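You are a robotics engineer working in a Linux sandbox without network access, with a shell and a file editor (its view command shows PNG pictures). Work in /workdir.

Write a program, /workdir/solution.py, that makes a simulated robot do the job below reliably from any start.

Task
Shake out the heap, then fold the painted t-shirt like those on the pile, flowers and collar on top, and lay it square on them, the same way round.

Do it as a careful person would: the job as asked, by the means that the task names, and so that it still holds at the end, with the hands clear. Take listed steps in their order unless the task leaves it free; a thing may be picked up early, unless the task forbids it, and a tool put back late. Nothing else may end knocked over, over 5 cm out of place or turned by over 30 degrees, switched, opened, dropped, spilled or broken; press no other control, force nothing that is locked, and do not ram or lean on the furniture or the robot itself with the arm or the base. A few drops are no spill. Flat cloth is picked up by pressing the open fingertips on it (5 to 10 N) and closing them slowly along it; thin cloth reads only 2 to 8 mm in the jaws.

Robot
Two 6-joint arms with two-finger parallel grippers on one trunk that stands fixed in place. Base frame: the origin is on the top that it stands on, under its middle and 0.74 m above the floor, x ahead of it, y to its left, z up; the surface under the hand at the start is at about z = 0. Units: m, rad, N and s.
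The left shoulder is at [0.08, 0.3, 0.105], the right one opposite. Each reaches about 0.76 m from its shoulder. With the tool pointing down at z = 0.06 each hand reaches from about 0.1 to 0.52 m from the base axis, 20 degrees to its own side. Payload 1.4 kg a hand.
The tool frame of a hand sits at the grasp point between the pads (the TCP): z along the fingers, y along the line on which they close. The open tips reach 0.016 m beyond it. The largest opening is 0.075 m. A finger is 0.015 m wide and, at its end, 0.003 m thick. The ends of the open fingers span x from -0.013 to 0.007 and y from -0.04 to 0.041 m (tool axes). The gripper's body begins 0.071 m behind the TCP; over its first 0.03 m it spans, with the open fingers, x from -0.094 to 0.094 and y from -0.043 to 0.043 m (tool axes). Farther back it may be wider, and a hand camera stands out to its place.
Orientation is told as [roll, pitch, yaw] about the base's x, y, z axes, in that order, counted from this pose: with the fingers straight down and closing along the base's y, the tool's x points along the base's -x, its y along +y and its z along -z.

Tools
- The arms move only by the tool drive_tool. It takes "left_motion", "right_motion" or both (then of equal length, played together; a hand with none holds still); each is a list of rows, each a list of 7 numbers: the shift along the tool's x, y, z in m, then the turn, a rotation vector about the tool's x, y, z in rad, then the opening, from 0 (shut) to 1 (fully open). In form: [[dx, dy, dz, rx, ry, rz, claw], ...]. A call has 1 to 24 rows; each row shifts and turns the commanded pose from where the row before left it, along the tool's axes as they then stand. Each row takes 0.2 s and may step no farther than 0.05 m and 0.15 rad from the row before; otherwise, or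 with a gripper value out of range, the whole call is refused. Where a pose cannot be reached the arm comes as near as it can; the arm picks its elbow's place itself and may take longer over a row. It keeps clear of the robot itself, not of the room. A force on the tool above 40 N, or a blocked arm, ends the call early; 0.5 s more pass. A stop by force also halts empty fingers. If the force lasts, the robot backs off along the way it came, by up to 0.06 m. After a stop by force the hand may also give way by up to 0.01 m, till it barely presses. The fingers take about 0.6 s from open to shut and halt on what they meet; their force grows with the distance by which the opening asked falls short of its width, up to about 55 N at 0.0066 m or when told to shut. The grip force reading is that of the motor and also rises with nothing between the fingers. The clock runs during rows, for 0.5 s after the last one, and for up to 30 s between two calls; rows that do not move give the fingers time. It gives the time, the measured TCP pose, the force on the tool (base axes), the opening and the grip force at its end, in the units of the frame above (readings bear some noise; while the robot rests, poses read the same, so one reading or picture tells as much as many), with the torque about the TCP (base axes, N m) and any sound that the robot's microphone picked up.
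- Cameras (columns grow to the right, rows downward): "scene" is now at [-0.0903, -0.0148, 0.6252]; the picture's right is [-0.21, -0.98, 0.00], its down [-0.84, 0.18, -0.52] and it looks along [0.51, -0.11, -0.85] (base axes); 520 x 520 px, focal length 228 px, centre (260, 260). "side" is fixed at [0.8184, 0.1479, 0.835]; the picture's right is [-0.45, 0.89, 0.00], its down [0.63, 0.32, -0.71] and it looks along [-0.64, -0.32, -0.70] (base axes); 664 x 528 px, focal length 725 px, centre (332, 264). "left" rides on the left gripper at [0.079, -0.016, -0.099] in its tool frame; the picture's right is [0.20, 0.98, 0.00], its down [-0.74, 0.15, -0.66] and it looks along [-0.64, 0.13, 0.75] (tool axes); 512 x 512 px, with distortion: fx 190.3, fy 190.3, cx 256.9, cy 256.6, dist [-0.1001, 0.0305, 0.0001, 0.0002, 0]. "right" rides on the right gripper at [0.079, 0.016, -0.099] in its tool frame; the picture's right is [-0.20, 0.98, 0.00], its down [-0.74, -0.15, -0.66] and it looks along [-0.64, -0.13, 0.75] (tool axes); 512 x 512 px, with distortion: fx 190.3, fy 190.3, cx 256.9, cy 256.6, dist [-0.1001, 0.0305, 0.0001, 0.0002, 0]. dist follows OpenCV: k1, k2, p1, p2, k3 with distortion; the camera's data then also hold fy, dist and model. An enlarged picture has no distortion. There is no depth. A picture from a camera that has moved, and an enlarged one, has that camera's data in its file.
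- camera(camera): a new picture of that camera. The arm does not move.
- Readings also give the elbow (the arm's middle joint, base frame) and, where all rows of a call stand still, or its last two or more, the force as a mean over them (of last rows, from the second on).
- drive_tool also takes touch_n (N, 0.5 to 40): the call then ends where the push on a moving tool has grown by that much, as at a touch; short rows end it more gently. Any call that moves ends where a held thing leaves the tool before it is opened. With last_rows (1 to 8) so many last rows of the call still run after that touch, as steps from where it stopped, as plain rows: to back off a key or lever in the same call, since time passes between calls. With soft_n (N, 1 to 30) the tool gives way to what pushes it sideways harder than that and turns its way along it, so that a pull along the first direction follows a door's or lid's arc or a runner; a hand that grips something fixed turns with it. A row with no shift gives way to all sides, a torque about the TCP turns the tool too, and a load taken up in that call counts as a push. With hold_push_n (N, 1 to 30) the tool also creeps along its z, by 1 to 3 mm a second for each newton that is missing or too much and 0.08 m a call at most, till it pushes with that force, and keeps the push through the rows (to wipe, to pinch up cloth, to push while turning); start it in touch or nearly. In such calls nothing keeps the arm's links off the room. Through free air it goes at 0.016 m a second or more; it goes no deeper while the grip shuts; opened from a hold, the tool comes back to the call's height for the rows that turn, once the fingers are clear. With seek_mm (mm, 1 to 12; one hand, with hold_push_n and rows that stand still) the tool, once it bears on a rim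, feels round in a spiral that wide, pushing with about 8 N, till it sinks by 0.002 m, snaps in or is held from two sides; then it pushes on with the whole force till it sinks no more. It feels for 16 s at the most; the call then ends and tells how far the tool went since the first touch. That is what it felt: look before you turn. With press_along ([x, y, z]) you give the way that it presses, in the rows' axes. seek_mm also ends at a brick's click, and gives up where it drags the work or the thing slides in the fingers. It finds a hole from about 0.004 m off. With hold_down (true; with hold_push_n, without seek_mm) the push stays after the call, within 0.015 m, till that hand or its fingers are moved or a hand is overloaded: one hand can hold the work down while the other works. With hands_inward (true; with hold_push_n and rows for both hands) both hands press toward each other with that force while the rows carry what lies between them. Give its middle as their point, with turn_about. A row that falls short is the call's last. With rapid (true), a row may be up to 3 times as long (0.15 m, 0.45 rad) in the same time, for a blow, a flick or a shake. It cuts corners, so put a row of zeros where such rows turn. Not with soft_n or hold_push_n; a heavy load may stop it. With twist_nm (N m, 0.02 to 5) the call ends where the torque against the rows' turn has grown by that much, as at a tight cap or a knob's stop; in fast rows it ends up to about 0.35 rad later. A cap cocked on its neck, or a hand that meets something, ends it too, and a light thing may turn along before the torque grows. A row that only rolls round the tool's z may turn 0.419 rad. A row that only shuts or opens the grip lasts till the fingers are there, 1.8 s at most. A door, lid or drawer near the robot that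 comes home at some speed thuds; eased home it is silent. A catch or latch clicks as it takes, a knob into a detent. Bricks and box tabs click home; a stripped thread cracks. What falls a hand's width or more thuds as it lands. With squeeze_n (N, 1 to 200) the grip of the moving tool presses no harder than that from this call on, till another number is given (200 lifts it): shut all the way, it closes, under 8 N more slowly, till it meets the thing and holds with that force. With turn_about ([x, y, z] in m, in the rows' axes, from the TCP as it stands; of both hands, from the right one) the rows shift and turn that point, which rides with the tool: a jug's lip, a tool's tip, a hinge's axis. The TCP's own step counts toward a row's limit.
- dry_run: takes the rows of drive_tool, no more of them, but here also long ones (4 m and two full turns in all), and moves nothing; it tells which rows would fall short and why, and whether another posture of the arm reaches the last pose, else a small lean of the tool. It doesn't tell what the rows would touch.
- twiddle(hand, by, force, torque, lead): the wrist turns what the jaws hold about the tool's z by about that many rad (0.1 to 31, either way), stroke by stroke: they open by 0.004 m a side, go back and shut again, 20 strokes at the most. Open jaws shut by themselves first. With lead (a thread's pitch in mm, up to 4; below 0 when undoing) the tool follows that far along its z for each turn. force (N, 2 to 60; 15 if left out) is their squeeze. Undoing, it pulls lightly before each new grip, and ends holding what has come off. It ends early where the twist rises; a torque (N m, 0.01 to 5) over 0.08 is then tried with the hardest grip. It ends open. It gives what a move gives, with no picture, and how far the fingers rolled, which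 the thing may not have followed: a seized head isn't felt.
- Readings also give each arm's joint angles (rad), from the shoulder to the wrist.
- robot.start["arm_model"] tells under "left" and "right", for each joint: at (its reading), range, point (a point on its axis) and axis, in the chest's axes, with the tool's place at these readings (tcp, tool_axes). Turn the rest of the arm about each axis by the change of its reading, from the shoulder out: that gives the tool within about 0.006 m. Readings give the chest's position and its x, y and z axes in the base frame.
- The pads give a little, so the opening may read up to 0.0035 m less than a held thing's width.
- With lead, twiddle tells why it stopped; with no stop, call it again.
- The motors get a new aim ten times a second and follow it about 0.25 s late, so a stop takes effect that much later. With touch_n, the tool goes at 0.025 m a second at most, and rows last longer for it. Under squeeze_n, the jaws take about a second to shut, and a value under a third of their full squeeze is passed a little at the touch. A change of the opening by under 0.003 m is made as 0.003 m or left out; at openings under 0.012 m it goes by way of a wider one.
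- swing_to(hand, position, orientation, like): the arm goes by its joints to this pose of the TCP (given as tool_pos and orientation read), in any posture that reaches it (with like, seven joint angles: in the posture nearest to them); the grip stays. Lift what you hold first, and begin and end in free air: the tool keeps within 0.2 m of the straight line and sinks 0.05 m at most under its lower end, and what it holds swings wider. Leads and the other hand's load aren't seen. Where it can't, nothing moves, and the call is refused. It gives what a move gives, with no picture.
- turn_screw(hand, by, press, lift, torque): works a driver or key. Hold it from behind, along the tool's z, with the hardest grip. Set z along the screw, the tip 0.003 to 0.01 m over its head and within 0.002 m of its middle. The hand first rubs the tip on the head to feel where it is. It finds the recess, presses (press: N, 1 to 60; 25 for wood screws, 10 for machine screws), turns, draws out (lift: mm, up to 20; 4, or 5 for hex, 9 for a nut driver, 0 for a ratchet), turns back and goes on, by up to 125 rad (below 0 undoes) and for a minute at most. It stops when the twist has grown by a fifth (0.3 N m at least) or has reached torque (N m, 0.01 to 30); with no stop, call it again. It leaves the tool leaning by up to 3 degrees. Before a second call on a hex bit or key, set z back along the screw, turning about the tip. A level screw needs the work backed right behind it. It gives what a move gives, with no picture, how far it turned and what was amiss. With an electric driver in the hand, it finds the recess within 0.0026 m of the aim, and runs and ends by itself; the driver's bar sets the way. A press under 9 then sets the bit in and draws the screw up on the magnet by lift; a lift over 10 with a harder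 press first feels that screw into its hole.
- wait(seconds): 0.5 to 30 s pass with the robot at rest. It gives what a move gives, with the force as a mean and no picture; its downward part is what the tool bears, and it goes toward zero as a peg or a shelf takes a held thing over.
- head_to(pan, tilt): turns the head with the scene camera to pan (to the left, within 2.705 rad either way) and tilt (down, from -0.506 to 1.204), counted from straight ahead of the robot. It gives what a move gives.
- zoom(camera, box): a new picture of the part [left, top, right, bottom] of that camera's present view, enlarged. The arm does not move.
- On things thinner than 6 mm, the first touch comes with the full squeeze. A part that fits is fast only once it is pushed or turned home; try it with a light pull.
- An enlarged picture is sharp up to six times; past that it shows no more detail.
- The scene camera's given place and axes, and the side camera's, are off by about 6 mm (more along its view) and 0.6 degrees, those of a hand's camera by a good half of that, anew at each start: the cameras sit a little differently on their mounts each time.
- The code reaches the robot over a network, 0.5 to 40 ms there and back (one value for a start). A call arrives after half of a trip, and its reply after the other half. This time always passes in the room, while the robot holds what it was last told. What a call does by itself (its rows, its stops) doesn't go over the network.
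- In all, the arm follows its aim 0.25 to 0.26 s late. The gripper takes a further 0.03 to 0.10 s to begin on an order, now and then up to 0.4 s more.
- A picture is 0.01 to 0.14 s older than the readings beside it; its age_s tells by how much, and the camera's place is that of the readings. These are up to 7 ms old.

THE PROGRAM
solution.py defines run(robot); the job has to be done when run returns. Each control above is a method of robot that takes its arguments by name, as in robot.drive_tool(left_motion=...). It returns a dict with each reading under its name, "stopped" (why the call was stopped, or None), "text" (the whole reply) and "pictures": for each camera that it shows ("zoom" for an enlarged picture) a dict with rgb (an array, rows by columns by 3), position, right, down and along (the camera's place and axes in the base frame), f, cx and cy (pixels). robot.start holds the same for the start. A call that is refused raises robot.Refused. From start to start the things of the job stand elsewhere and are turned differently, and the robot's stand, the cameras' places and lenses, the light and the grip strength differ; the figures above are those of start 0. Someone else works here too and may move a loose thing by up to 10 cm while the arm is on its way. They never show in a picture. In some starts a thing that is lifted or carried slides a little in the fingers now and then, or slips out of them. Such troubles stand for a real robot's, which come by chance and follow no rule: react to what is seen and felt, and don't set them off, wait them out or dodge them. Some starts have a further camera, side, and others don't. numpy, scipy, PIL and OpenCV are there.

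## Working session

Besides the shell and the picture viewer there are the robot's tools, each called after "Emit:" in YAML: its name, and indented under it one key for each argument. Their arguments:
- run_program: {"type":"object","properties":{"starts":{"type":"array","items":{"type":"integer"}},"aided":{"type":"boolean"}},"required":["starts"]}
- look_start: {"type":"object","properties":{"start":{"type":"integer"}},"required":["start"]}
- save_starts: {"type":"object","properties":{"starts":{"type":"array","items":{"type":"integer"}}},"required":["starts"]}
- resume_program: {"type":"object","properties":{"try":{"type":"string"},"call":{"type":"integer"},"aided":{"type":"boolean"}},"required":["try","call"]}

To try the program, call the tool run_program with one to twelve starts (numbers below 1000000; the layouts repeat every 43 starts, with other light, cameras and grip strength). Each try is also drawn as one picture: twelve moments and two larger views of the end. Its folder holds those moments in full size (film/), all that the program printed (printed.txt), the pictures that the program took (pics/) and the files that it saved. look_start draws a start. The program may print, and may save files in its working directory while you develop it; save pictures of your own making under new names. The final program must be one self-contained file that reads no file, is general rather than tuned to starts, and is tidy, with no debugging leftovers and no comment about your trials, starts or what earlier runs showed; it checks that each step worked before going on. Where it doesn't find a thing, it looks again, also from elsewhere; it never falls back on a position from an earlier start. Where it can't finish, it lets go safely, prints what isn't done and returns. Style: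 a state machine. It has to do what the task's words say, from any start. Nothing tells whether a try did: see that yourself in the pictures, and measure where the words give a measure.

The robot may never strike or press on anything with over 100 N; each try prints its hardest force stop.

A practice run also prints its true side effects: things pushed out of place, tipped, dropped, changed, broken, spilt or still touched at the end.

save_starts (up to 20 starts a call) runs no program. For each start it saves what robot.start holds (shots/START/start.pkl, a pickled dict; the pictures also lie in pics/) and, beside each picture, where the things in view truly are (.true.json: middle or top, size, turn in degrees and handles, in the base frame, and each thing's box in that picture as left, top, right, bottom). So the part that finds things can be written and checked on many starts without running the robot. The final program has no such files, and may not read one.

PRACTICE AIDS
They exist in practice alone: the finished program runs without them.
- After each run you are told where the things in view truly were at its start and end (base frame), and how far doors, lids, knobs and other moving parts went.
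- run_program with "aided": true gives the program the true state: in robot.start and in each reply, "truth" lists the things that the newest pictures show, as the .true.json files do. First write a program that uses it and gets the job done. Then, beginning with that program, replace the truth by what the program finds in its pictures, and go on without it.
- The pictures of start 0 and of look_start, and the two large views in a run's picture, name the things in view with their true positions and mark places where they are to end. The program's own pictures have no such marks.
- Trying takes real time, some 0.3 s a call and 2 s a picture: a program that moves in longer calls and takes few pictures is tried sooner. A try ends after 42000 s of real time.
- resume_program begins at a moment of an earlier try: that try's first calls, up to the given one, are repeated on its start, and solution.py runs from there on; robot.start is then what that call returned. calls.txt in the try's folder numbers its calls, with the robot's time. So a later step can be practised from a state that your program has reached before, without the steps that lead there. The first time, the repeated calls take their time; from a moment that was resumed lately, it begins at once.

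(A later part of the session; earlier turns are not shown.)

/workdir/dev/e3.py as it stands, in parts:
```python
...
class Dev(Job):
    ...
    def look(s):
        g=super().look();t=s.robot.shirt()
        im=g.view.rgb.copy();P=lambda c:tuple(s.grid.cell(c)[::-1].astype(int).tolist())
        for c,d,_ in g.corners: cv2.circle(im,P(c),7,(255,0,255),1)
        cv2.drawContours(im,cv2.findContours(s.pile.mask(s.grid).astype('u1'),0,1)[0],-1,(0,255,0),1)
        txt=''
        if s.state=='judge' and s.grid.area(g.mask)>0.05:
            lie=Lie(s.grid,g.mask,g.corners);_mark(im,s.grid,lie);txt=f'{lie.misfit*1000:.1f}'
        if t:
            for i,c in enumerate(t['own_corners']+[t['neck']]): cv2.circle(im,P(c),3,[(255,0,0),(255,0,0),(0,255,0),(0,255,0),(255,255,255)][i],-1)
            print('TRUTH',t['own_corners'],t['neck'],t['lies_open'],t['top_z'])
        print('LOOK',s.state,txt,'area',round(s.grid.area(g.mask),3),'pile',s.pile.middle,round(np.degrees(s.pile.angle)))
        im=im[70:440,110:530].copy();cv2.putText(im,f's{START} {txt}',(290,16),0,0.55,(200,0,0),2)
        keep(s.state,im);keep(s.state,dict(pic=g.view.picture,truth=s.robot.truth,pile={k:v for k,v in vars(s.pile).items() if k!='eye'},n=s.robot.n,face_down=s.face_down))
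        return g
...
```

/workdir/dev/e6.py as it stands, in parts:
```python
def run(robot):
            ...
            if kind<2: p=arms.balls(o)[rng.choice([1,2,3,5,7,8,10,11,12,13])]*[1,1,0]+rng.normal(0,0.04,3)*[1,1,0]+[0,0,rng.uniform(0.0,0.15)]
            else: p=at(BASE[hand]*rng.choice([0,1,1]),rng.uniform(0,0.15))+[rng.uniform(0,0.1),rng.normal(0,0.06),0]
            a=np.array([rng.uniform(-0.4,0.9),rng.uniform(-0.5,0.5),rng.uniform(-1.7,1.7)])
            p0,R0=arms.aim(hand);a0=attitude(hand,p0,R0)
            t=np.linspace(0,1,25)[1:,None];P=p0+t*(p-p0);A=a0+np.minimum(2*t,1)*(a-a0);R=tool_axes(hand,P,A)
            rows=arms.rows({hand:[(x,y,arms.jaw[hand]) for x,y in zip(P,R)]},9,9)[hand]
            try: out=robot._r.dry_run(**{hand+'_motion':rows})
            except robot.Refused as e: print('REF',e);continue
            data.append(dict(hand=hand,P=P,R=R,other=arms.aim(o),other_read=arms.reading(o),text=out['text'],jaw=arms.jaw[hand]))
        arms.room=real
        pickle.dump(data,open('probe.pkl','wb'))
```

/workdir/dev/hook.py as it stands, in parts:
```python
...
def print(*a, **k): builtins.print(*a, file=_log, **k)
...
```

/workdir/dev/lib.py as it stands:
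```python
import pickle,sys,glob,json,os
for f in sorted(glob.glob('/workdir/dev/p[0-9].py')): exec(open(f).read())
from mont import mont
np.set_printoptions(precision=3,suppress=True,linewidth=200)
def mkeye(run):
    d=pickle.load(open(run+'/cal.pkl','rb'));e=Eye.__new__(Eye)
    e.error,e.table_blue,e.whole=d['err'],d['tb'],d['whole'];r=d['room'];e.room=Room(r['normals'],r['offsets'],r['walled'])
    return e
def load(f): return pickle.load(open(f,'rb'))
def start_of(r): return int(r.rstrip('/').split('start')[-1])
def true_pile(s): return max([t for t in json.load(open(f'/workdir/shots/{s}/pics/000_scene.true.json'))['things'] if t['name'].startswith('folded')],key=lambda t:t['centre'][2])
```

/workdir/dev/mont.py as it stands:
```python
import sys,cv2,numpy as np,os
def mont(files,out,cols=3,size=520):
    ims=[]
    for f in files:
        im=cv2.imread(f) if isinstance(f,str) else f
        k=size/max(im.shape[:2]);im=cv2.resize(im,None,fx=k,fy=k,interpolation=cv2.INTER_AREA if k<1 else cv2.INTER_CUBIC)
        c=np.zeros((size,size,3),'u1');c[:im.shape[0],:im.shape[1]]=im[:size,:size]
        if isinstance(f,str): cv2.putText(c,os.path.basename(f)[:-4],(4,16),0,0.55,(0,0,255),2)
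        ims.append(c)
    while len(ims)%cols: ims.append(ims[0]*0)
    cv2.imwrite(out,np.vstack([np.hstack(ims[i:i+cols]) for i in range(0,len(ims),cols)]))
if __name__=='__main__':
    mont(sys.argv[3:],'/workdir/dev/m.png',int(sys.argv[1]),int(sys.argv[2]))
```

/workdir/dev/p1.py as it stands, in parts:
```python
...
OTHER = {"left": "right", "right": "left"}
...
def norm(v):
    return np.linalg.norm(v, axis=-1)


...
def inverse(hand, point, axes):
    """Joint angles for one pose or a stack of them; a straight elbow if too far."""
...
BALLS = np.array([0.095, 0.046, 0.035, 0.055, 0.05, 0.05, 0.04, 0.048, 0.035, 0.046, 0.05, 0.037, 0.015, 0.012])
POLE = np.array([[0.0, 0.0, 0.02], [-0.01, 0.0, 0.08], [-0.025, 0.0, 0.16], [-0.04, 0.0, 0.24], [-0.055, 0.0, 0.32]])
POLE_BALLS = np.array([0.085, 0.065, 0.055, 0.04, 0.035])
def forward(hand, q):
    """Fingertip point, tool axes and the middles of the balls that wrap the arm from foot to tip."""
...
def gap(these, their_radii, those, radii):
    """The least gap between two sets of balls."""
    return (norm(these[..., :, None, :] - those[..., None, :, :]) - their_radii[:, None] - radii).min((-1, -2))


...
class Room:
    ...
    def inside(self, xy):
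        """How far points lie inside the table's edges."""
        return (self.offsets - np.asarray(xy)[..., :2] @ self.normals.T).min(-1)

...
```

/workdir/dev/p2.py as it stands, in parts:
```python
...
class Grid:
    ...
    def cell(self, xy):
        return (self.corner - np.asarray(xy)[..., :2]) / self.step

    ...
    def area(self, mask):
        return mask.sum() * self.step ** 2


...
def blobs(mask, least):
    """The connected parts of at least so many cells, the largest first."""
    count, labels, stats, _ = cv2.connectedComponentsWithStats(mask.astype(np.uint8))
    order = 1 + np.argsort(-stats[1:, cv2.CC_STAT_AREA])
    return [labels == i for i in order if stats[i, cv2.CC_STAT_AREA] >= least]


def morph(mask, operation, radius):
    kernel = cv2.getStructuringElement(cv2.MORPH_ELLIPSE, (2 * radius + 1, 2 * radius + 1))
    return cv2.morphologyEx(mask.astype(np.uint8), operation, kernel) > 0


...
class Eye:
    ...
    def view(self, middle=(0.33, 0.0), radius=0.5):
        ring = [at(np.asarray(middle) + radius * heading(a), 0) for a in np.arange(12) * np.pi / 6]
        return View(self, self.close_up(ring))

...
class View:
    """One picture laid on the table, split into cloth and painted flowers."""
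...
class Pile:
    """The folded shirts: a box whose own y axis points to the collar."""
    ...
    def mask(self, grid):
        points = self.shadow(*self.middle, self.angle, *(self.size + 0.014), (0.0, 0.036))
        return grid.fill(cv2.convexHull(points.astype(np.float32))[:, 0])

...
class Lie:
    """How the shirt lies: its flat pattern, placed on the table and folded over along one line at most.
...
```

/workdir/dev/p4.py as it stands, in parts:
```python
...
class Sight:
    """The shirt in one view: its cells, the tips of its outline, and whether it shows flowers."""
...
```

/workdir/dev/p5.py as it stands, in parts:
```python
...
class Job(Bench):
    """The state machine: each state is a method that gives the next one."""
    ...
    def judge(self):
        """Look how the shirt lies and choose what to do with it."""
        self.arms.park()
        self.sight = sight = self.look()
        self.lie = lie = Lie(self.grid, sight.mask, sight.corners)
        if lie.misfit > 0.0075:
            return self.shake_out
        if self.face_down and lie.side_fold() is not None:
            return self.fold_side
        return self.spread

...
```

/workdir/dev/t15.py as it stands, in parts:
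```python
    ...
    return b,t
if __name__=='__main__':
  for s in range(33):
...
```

Emit:
run_program:
  starts: [0,1,7,11]

```text
start 0: the program ran to its end; ended at 44 s after 856 calls; force stops 0; side effects: none; picture: runs/016_start0/film.png
truly, at the start (base frame, m): painted t-shirt middle [0.298, -0.049, 0.028], its own corners (two of the hem, then the upper outer ends) [[0.298, 0.017, 0.002], [0.222, -0.035, 0.002], [0.205, -0.071, 0.001], [0.365, 0.016, 0.001]], the middle of its top edge [0.305, -0.15, 0.002], 20% lying open; folded blue t-shirt middle [0.589, -0.306, 0.031], turned 146.0 degrees; folded blue t-shirt middle [0.591, -0.314, 0.01], turned 143.0 degrees
truly, at the end (base frame, m): painted t-shirt middle [0.298, -0.049, 0.028], its own corners (two of the hem, then the upper outer ends) [[0.298, 0.017, 0.002], [0.222, -0.035, 0.002], [0.205, -0.071, 0.001], [0.365, 0.016, 0.001]], the middle of its top edge [0.305, -0.15, 0.002], 20% lying open; folded blue t-shirt middle [0.589, -0.306, 0.031], turned 146.0 degrees; folded blue t-shirt middle [0.591, -0.314, 0.01], turned 143.0 degrees

start 1: the program ran to its end; ended at 52 s after 856 calls; force stops 0; side effects: none; picture: runs/016_start1/film.png
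truly, at the start (base frame, m): painted t-shirt middle [0.253, -0.017, 0.028], its own corners (two of the hem, then the upper outer ends) [[0.199, 0.02, 0.002], [0.199, -0.072, 0.002], [0.219, -0.107, 0.001], [0.238, 0.075, 0.001]], the middle of its top edge [0.341, -0.069, 0.002], 20% lying open; folded blue t-shirt middle [0.513, -0.234, 0.031], turned 154.0 degrees; folded blue t-shirt middle [0.516, -0.242, 0.01], turned 151.0 degrees
truly, at the end (base frame, m): painted t-shirt middle [0.253, -0.017, 0.028], its own corners (two of the hem, then the upper outer ends) [[0.199, 0.02, 0.002], [0.199, -0.072, 0.002], [0.219, -0.107, 0.001], [0.238, 0.075, 0.001]], the middle of its top edge [0.341, -0.069, 0.002], 20% lying open; folded blue t-shirt middle [0.513, -0.234, 0.031], turned 154.0 degrees; folded blue t-shirt middle [0.516, -0.242, 0.01], turned 151.0 degrees

start 7: the program ran to its end; ended at 57 s after 856 calls; force stops 0; side effects: none; picture: runs/016_start7/film.png
truly, at the start (base frame, m): painted t-shirt middle [0.254, -0.009, 0.027], its own corners (two of the hem, then the upper outer ends) [[0.245, -0.003, 0.001], [0.27, -0.056, 0.001], [0.286, -0.092, 0.002], [0.216, 0.075, 0.001]], the middle of its top edge [0.234, -0.114, 0.003], 24% lying open; folded blue t-shirt middle [0.487, -0.223, 0.031], turned 110.0 degrees; folded blue t-shirt middle [0.484, -0.231, 0.01], turned 108.0 degrees
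truly, at the end (base frame, m): painted t-shirt middle [0.254, -0.009, 0.027], its own corners (two of the hem, then the upper outer ends) [[0.245, -0.003, 0.001], [0.27, -0.056, 0.001], [0.286, -0.092, 0.002], [0.216, 0.075, 0.001]], the middle of its top edge [0.234, -0.114, 0.003], 24% lying open; folded blue t-shirt middle [0.487, -0.223, 0.031], turned 110.0 degrees; folded blue t-shirt middle [0.484, -0.231, 0.01], turned 108.0 degrees

start 11: the program ran to its end; ended at 34 s after 796 calls; force stops 0; side effects: none; picture: runs/016_start11/film.png
truly, at the start (base frame, m): painted t-shirt middle [0.187, 0.146, 0.027], its own corners (two of the hem, then the upper outer ends) [[0.182, 0.136, 0.001], [0.231, 0.168, 0.001], [0.266, 0.188, 0.002], [0.108, 0.098, 0.001]], the middle of its top edge [0.294, 0.139, 0.003], 24% lying open; folded blue t-shirt middle [0.38, 0.403, 0.031], turned -131.0 degrees; folded blue t-shirt middle [0.388, 0.404, 0.01], turned -134.0 degrees
truly, at the end (base frame, m): painted t-shirt middle [0.187, 0.146, 0.027], its own corners (two of the hem, then the upper outer ends) [[0.182, 0.136, 0.001], [0.231, 0.168, 0.001], [0.266, 0.188, 0.002], [0.108, 0.098, 0.001]], the middle of its top edge [0.294, 0.139, 0.003], 24% lying open; folded blue t-shirt middle [0.38, 0.403, 0.031], turned -131.0 degrees; folded blue t-shirt middle [0.388, 0.404, 0.01], turned -134.0 degrees
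```

```bash
cd /workdir/dev && cat > t19.py <<'E'
exec(open('lib.py').read())
import re,collections
D=[d for f in glob.glob('../runs/016_*/probe.pkl') for d in load(f)]
cnt=collections.Counter();S=[]
for d in D:
    m=re.search(r'\(row (\d+): (.*?); short by ([\d.]+) m and ([\d.]+) rad',d['text'])
    why=re.sub(r'\d','N',m.group(2)) if m else 'ok';cnt[why]+=1
    d['why']=why;d['row']=int(m.group(1)) if m else 25
    if m: d['short']=float(m.group(3)),float(m.group(4))
if __name__=='__main__':
  print(cnt)
  for kind in ('other arm',"robot's body"):
    G=[];pairs=collections.Counter()
    for d in D:
        if kind not in d['why']: continue
        h=d['hand'];i=d['row']-1
        if i<1: continue
        B=forward(h,inverse(h,d['P'][i-1:i+1],d['R'][i-1:i+1]))[2];O=forward(OTHER[h],inverse(OTHER[h],*d['other_read']))[2]
        if kind=='other arm':
            g=norm(B[1][:,None]-O)-BALLS[:,None]-BALLS;k=np.unravel_index(g.argmin(),g.shape);G.append((g.min(),gap(B[0],BALLS,O,BALLS),*k))
        else:
            T=np.vstack([B[1][:4],POLE,O[:2]]);r=np.r_[BALLS[:4],POLE_BALLS,BALLS[:2]]
            g=norm(B[1][7:,None]-T)-BALLS[7:,None]-r;k=np.unravel_index(g.argmin(),g.shape);G.append((g.min(),0,k[0]+7,k[1]))
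    G=np.array(G);print(kind,len(G),np.percentile(G[:,0],[1,10,50,90,97,99,100]),np.percentile(G[:,1],[1,10,50,90,99]))
    for k in sorted(set(map(tuple,G[:,2:]))):
        m=(G[:,2:]==k).all(1)
        if m.sum()>8 or G[m,0].max()>0.025: print('   ',np.array(k,int),m.sum(),np.percentile(G[m,0],[10,50,90,100]))
E
python3 t19.py
```

```text
Counter({'the arm would meet the other arm': 1151, 'joint N at its end (N is at the shoulder)': 1064, "the arm would meet the robot's body": 564, 'ok': 454, "the arm can't take that pose from this posture": 55, 'the arm is stretched': 9, 'joint N, N at its end (N is at the shoulder)': 3})
other arm 1151 [-0.054 -0.028 -0.005  0.011  0.018  0.024  0.044] [-0.044 -0.017  0.008  0.025  0.042]
    [7 9] 20 [-0.004  0.003  0.015  0.015]
    [9 3] 73 [-0.016 -0.006  0.01   0.036]
    [9 4] 1 [0.044 0.044 0.044 0.044]
    [9 5] 18 [-0.009  0.003  0.02   0.025]
    [9 7] 27 [-0.004  0.006  0.015  0.016]
    [9 8] 15 [-0.003  0.006  0.013  0.013]
    [9 9] 158 [-0.018 -0.005  0.007  0.025]
    [ 9 10] 195 [-0.017 -0.002  0.013  0.034]
    [ 9 11] 45 [-0.024  0.001  0.016  0.022]
    [ 9 12] 117 [-0.018 -0.002  0.015  0.02 ]
    [10  3] 29 [-0.006  0.003  0.028  0.04 ]
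    [10  9] 9 [-0.016 -0.008  0.011  0.011]
    [10 10] 97 [-0.033 -0.017  0.001  0.015]
    [10 11] 90 [-0.046 -0.025  0.002  0.017]
    [10 12] 73 [-0.042 -0.025 -0.008  0.017]
    [10 13] 28 [-0.032 -0.012  0.003  0.01 ]
    [11 11] 12 [-0.052 -0.033 -0.007 -0.002]
    [12  3] 1 [0.033 0.033 0.033 0.033]
    [13  0] 24 [-0.031 -0.017 -0.005  0.005]
    [13  1] 21 [-0.015 -0.003  0.008  0.012]
robot's body 564 [-0.048 -0.033 -0.005  0.007  0.012  0.016  0.022] [0. 0. 0. 0. 0.]
    [9 7] 9 [-0.05  -0.042 -0.025 -0.019]
    [10  1] 29 [-0.012 -0.002  0.01   0.012]
    [10  6] 33 [-0.036 -0.03  -0.02  -0.005]
    [11  0] 20 [-0.022 -0.003  0.005  0.022]
    [11  1] 68 [-0.017 -0.003  0.006  0.011]
    [12  0] 10 [-0.011 -0.004  0.001  0.002]
    [12  1] 101 [-0.005  0.002  0.012  0.019]
    [12  2] 89 [-0.007 -0.     0.006  0.022]
    [12  6] 15 [-0.044 -0.035 -0.024 -0.019]
    [13  0] 56 [-0.028 -0.014 -0.002  0.009]
    [13  1] 9 [-0.013 -0.003  0.004  0.008]
    [13  4] 28 [-0.046 -0.034 -0.023 -0.001]
    [13  9] 27 [-0.039 -0.015 -0.     0.006]
```

```bash
cd /workdir/dev && cat > t20.py <<'E'
exec(open('lib.py').read())
def sights(pats,least=0.05):
    seen=set()
    for pat in pats:
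      for f in sorted(glob.glob(pat)):
        d=load(f)
        if not isinstance(d,dict) or 'pic' not in d: continue
        run=os.path.dirname(f)
        try: e=mkeye(run)
        except Exception: continue
        b=Job.__new__(Job);b.eye=e;b.room=e.room;b.grid=e.GRID
        v=View(e,d['pic']);p=Pile.__new__(Pile);p.eye=e
        if 'pile' in d: vars(p).update(d['pile'])
        else:
            t=true_pile(start_of(run));p.middle=np.array(t['centre'][:2]);p.size=np.array([0.2,0.24]);p.angle=np.radians(t['yaw'])
        b.pile=p
        m=blobs(morph(v.cloth&(b.room.inside(b.grid.xy)>-0.15)&~b.pile.mask(b.grid),cv2.MORPH_OPEN,2),1500)
        if not m or b.grid.area(m[0])<least: continue
        s=Sight(v,m[0]);key=(run,*np.round(s.middle,2),round(b.grid.area(m[0]),3))
        if key in seen: continue
        seen.add(key);yield f,d,b,s
def marked(f,d,b,s,txt=''):
    im=s.view.rgb.copy();P=lambda c:tuple(b.grid.cell(c)[::-1].astype(int).tolist())
    t=next((t for t in d['truth'] or [] if t['name'].startswith('painted t')),None)
    for c,_,sh in s.corners: cv2.circle(im,P(c),6,(255,0,255),1)
    if t:
        for i,c in enumerate(t['own_corners']+[t['neck']]): cv2.circle(im,P(c),3,[(255,0,0),(255,0,0),(0,255,0),(0,255,0),(255,255,255)][i],-1)
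    return im,P
def crop(im,b,s,f,txt,r=150):
    c=b.grid.cell((s.rim.min(0)+s.rim.max(0))/2).astype(int).clip(r,[510-r,620-r]);im=np.clip(im[c[0]-r:c[0]+r,c[1]-r:c[1]+r,::-1]*1.25,0,255).astype('u1').copy()
    cv2.putText(im,f'{f[8:-4].replace("_start"," s").split("_")[0]} {txt}',(3,14),0,0.5,(0,0,200),2);return im
if __name__=='__main__':
  ims=[]
  for f,d,b,s in sights(sys.argv[1:]):
    if 'shake_out' in f or 'rope' in f: continue
    lie=Lie(b.grid,s.mask,s.corners);im,P=marked(f,d,b,s)
    ims.append(crop(im,b,s,f,f'{lie.misfit*1000:.1f}'))
  print(len(ims));mont(ims,'m.png',6,300)
E
python3 t20.py '../runs/01[1-5]*/k*.pkl'
```

```text
28
```

View /workdir/dev/m.png

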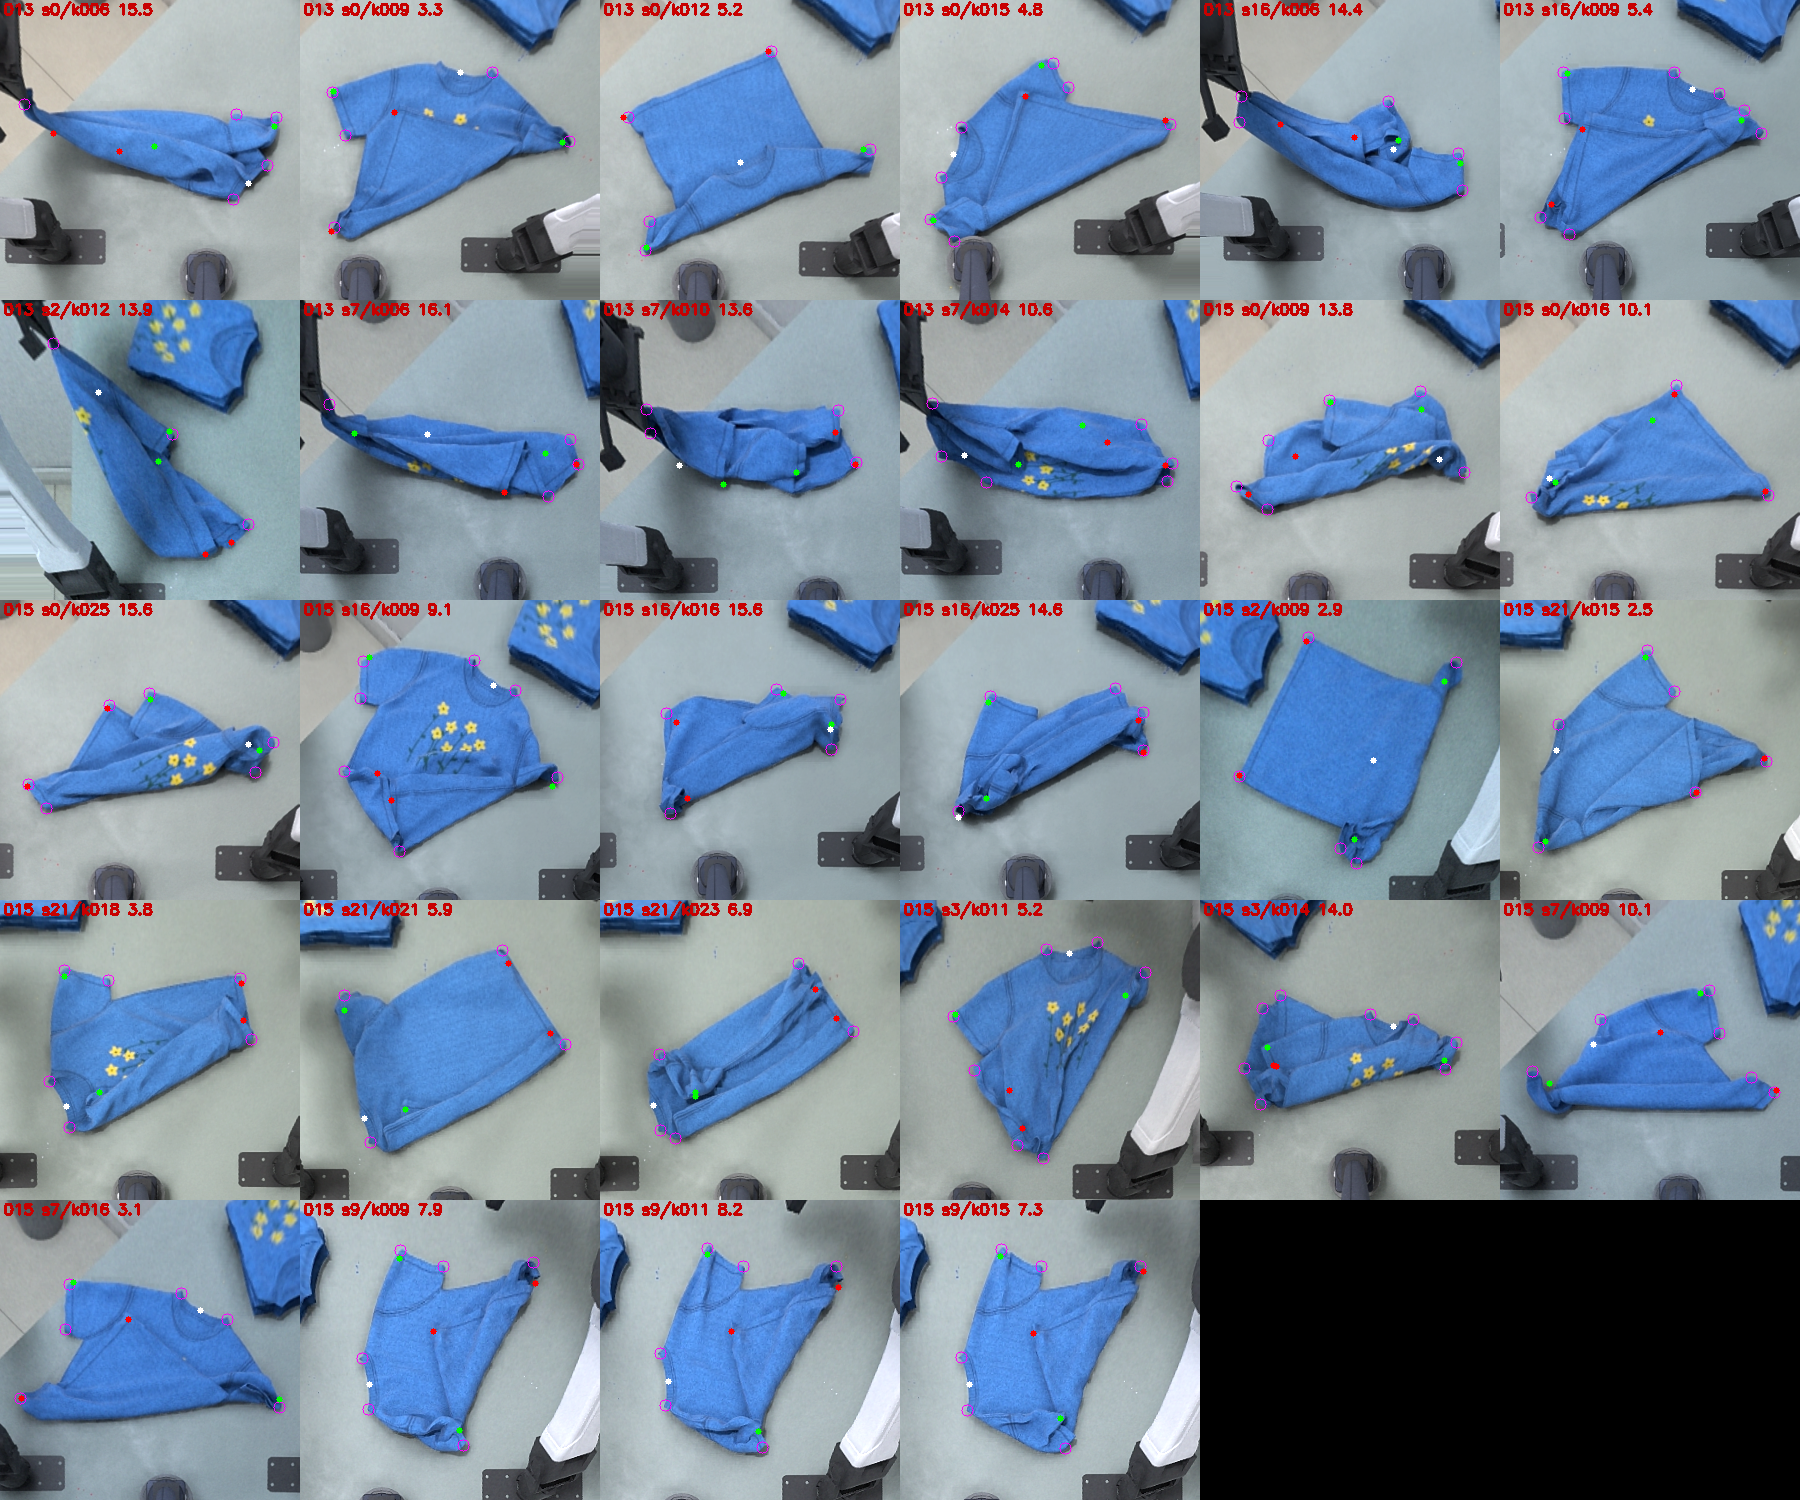

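```bash
cd /workdir/runs && for s in 0 2 3 7 9 16 21; do grep -A4 'STATE lay_across' 015_start$s/log.txt | grep drive_tool | python3 -c "
import sys,re,numpy as np
for l in sys.stdin:
    v=[np.array(eval(x)) for x in re.findall(r'(\[[-\d., ]+\])',l)]
    if len(v)>=4:
        u=(v[0]-v[2]);d=np.linalg.norm(u);u/=d;print($s,l.split()[0],round(d,3),'pull',round(-v[1]@u,1),round(v[3]@u,1),re.findall(r'w ([\d.]+)',l))
"; done | awk 'NR%1==0' | head -50
```

```text
0 [78 0.443 pull 4.6 3.2 ['0.0026', '0.0032']
0 [79 0.405 pull -0.9 1.0 ['0.0026', '0.0029']
0 [107 0.443 pull 1.8 3.4 ['0.0029', '0.0042']
0 [108 0.408 pull 2.6 0.6 ['0.0029', '0.0042']
0 [140 0.443 pull 2.1 5.1 ['0.0032', '0.0032']
0 [141 0.412 pull -0.6 1.2 ['0.0032', '0.0032']
2 [82 0.434 pull 4.9 3.6 ['0.0027', '0.0043']
2 [83 0.393 pull 0.5 2.7 ['0.0027', '0.0035']
3 [92 0.437 pull 6.3 7.8 ['0.0031', '0.0036']
3 [93 0.39 pull 1.1 2.0 ['0.0031', '0.0036']
3 [134 0.487 pull 0.6 -0.5 ['0.0', '0.0029', '9']
7 [82 0.464 pull 0.7 1.9 ['0.0034', '0.0036']
7 [83 0.456 pull 1.0 -0.1 ['0.0034', '0.0036']
7 [111 0.463 pull 1.7 0.1 ['0.0049', '0.0039']
7 [112 0.454 pull 1.5 1.1 ['0.0048', '0.0037']
9 [78 0.434 pull 5.7 10.9 ['0.0029', '0.0051']
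9 [79 0.382 pull 0.9 2.0 ['0.0029', '0.0042']
16 [82 0.407 pull 6.8 9.0 ['0.0029', '0.0032']
16 [83 0.332 pull -1.1 0.3 ['0.0025', '0.0029']
16 [111 0.399 pull 6.8 7.5 ['0.0032', '0.0073']
16 [112 0.317 pull -0.6 0.6 ['0.0029', '0.007']
16 [144 0.414 pull 4.7 8.0 ['0.0034', '0.0033']
16 [145 0.341 pull 1.7 -0.2 ['0.0032', '0.0032']
21 [101 0.468 pull 1.4 3.6 ['0.0026', '0.003']
21 [102 0.452 pull 1.1 0.2 ['0.0026', '0.003']
```

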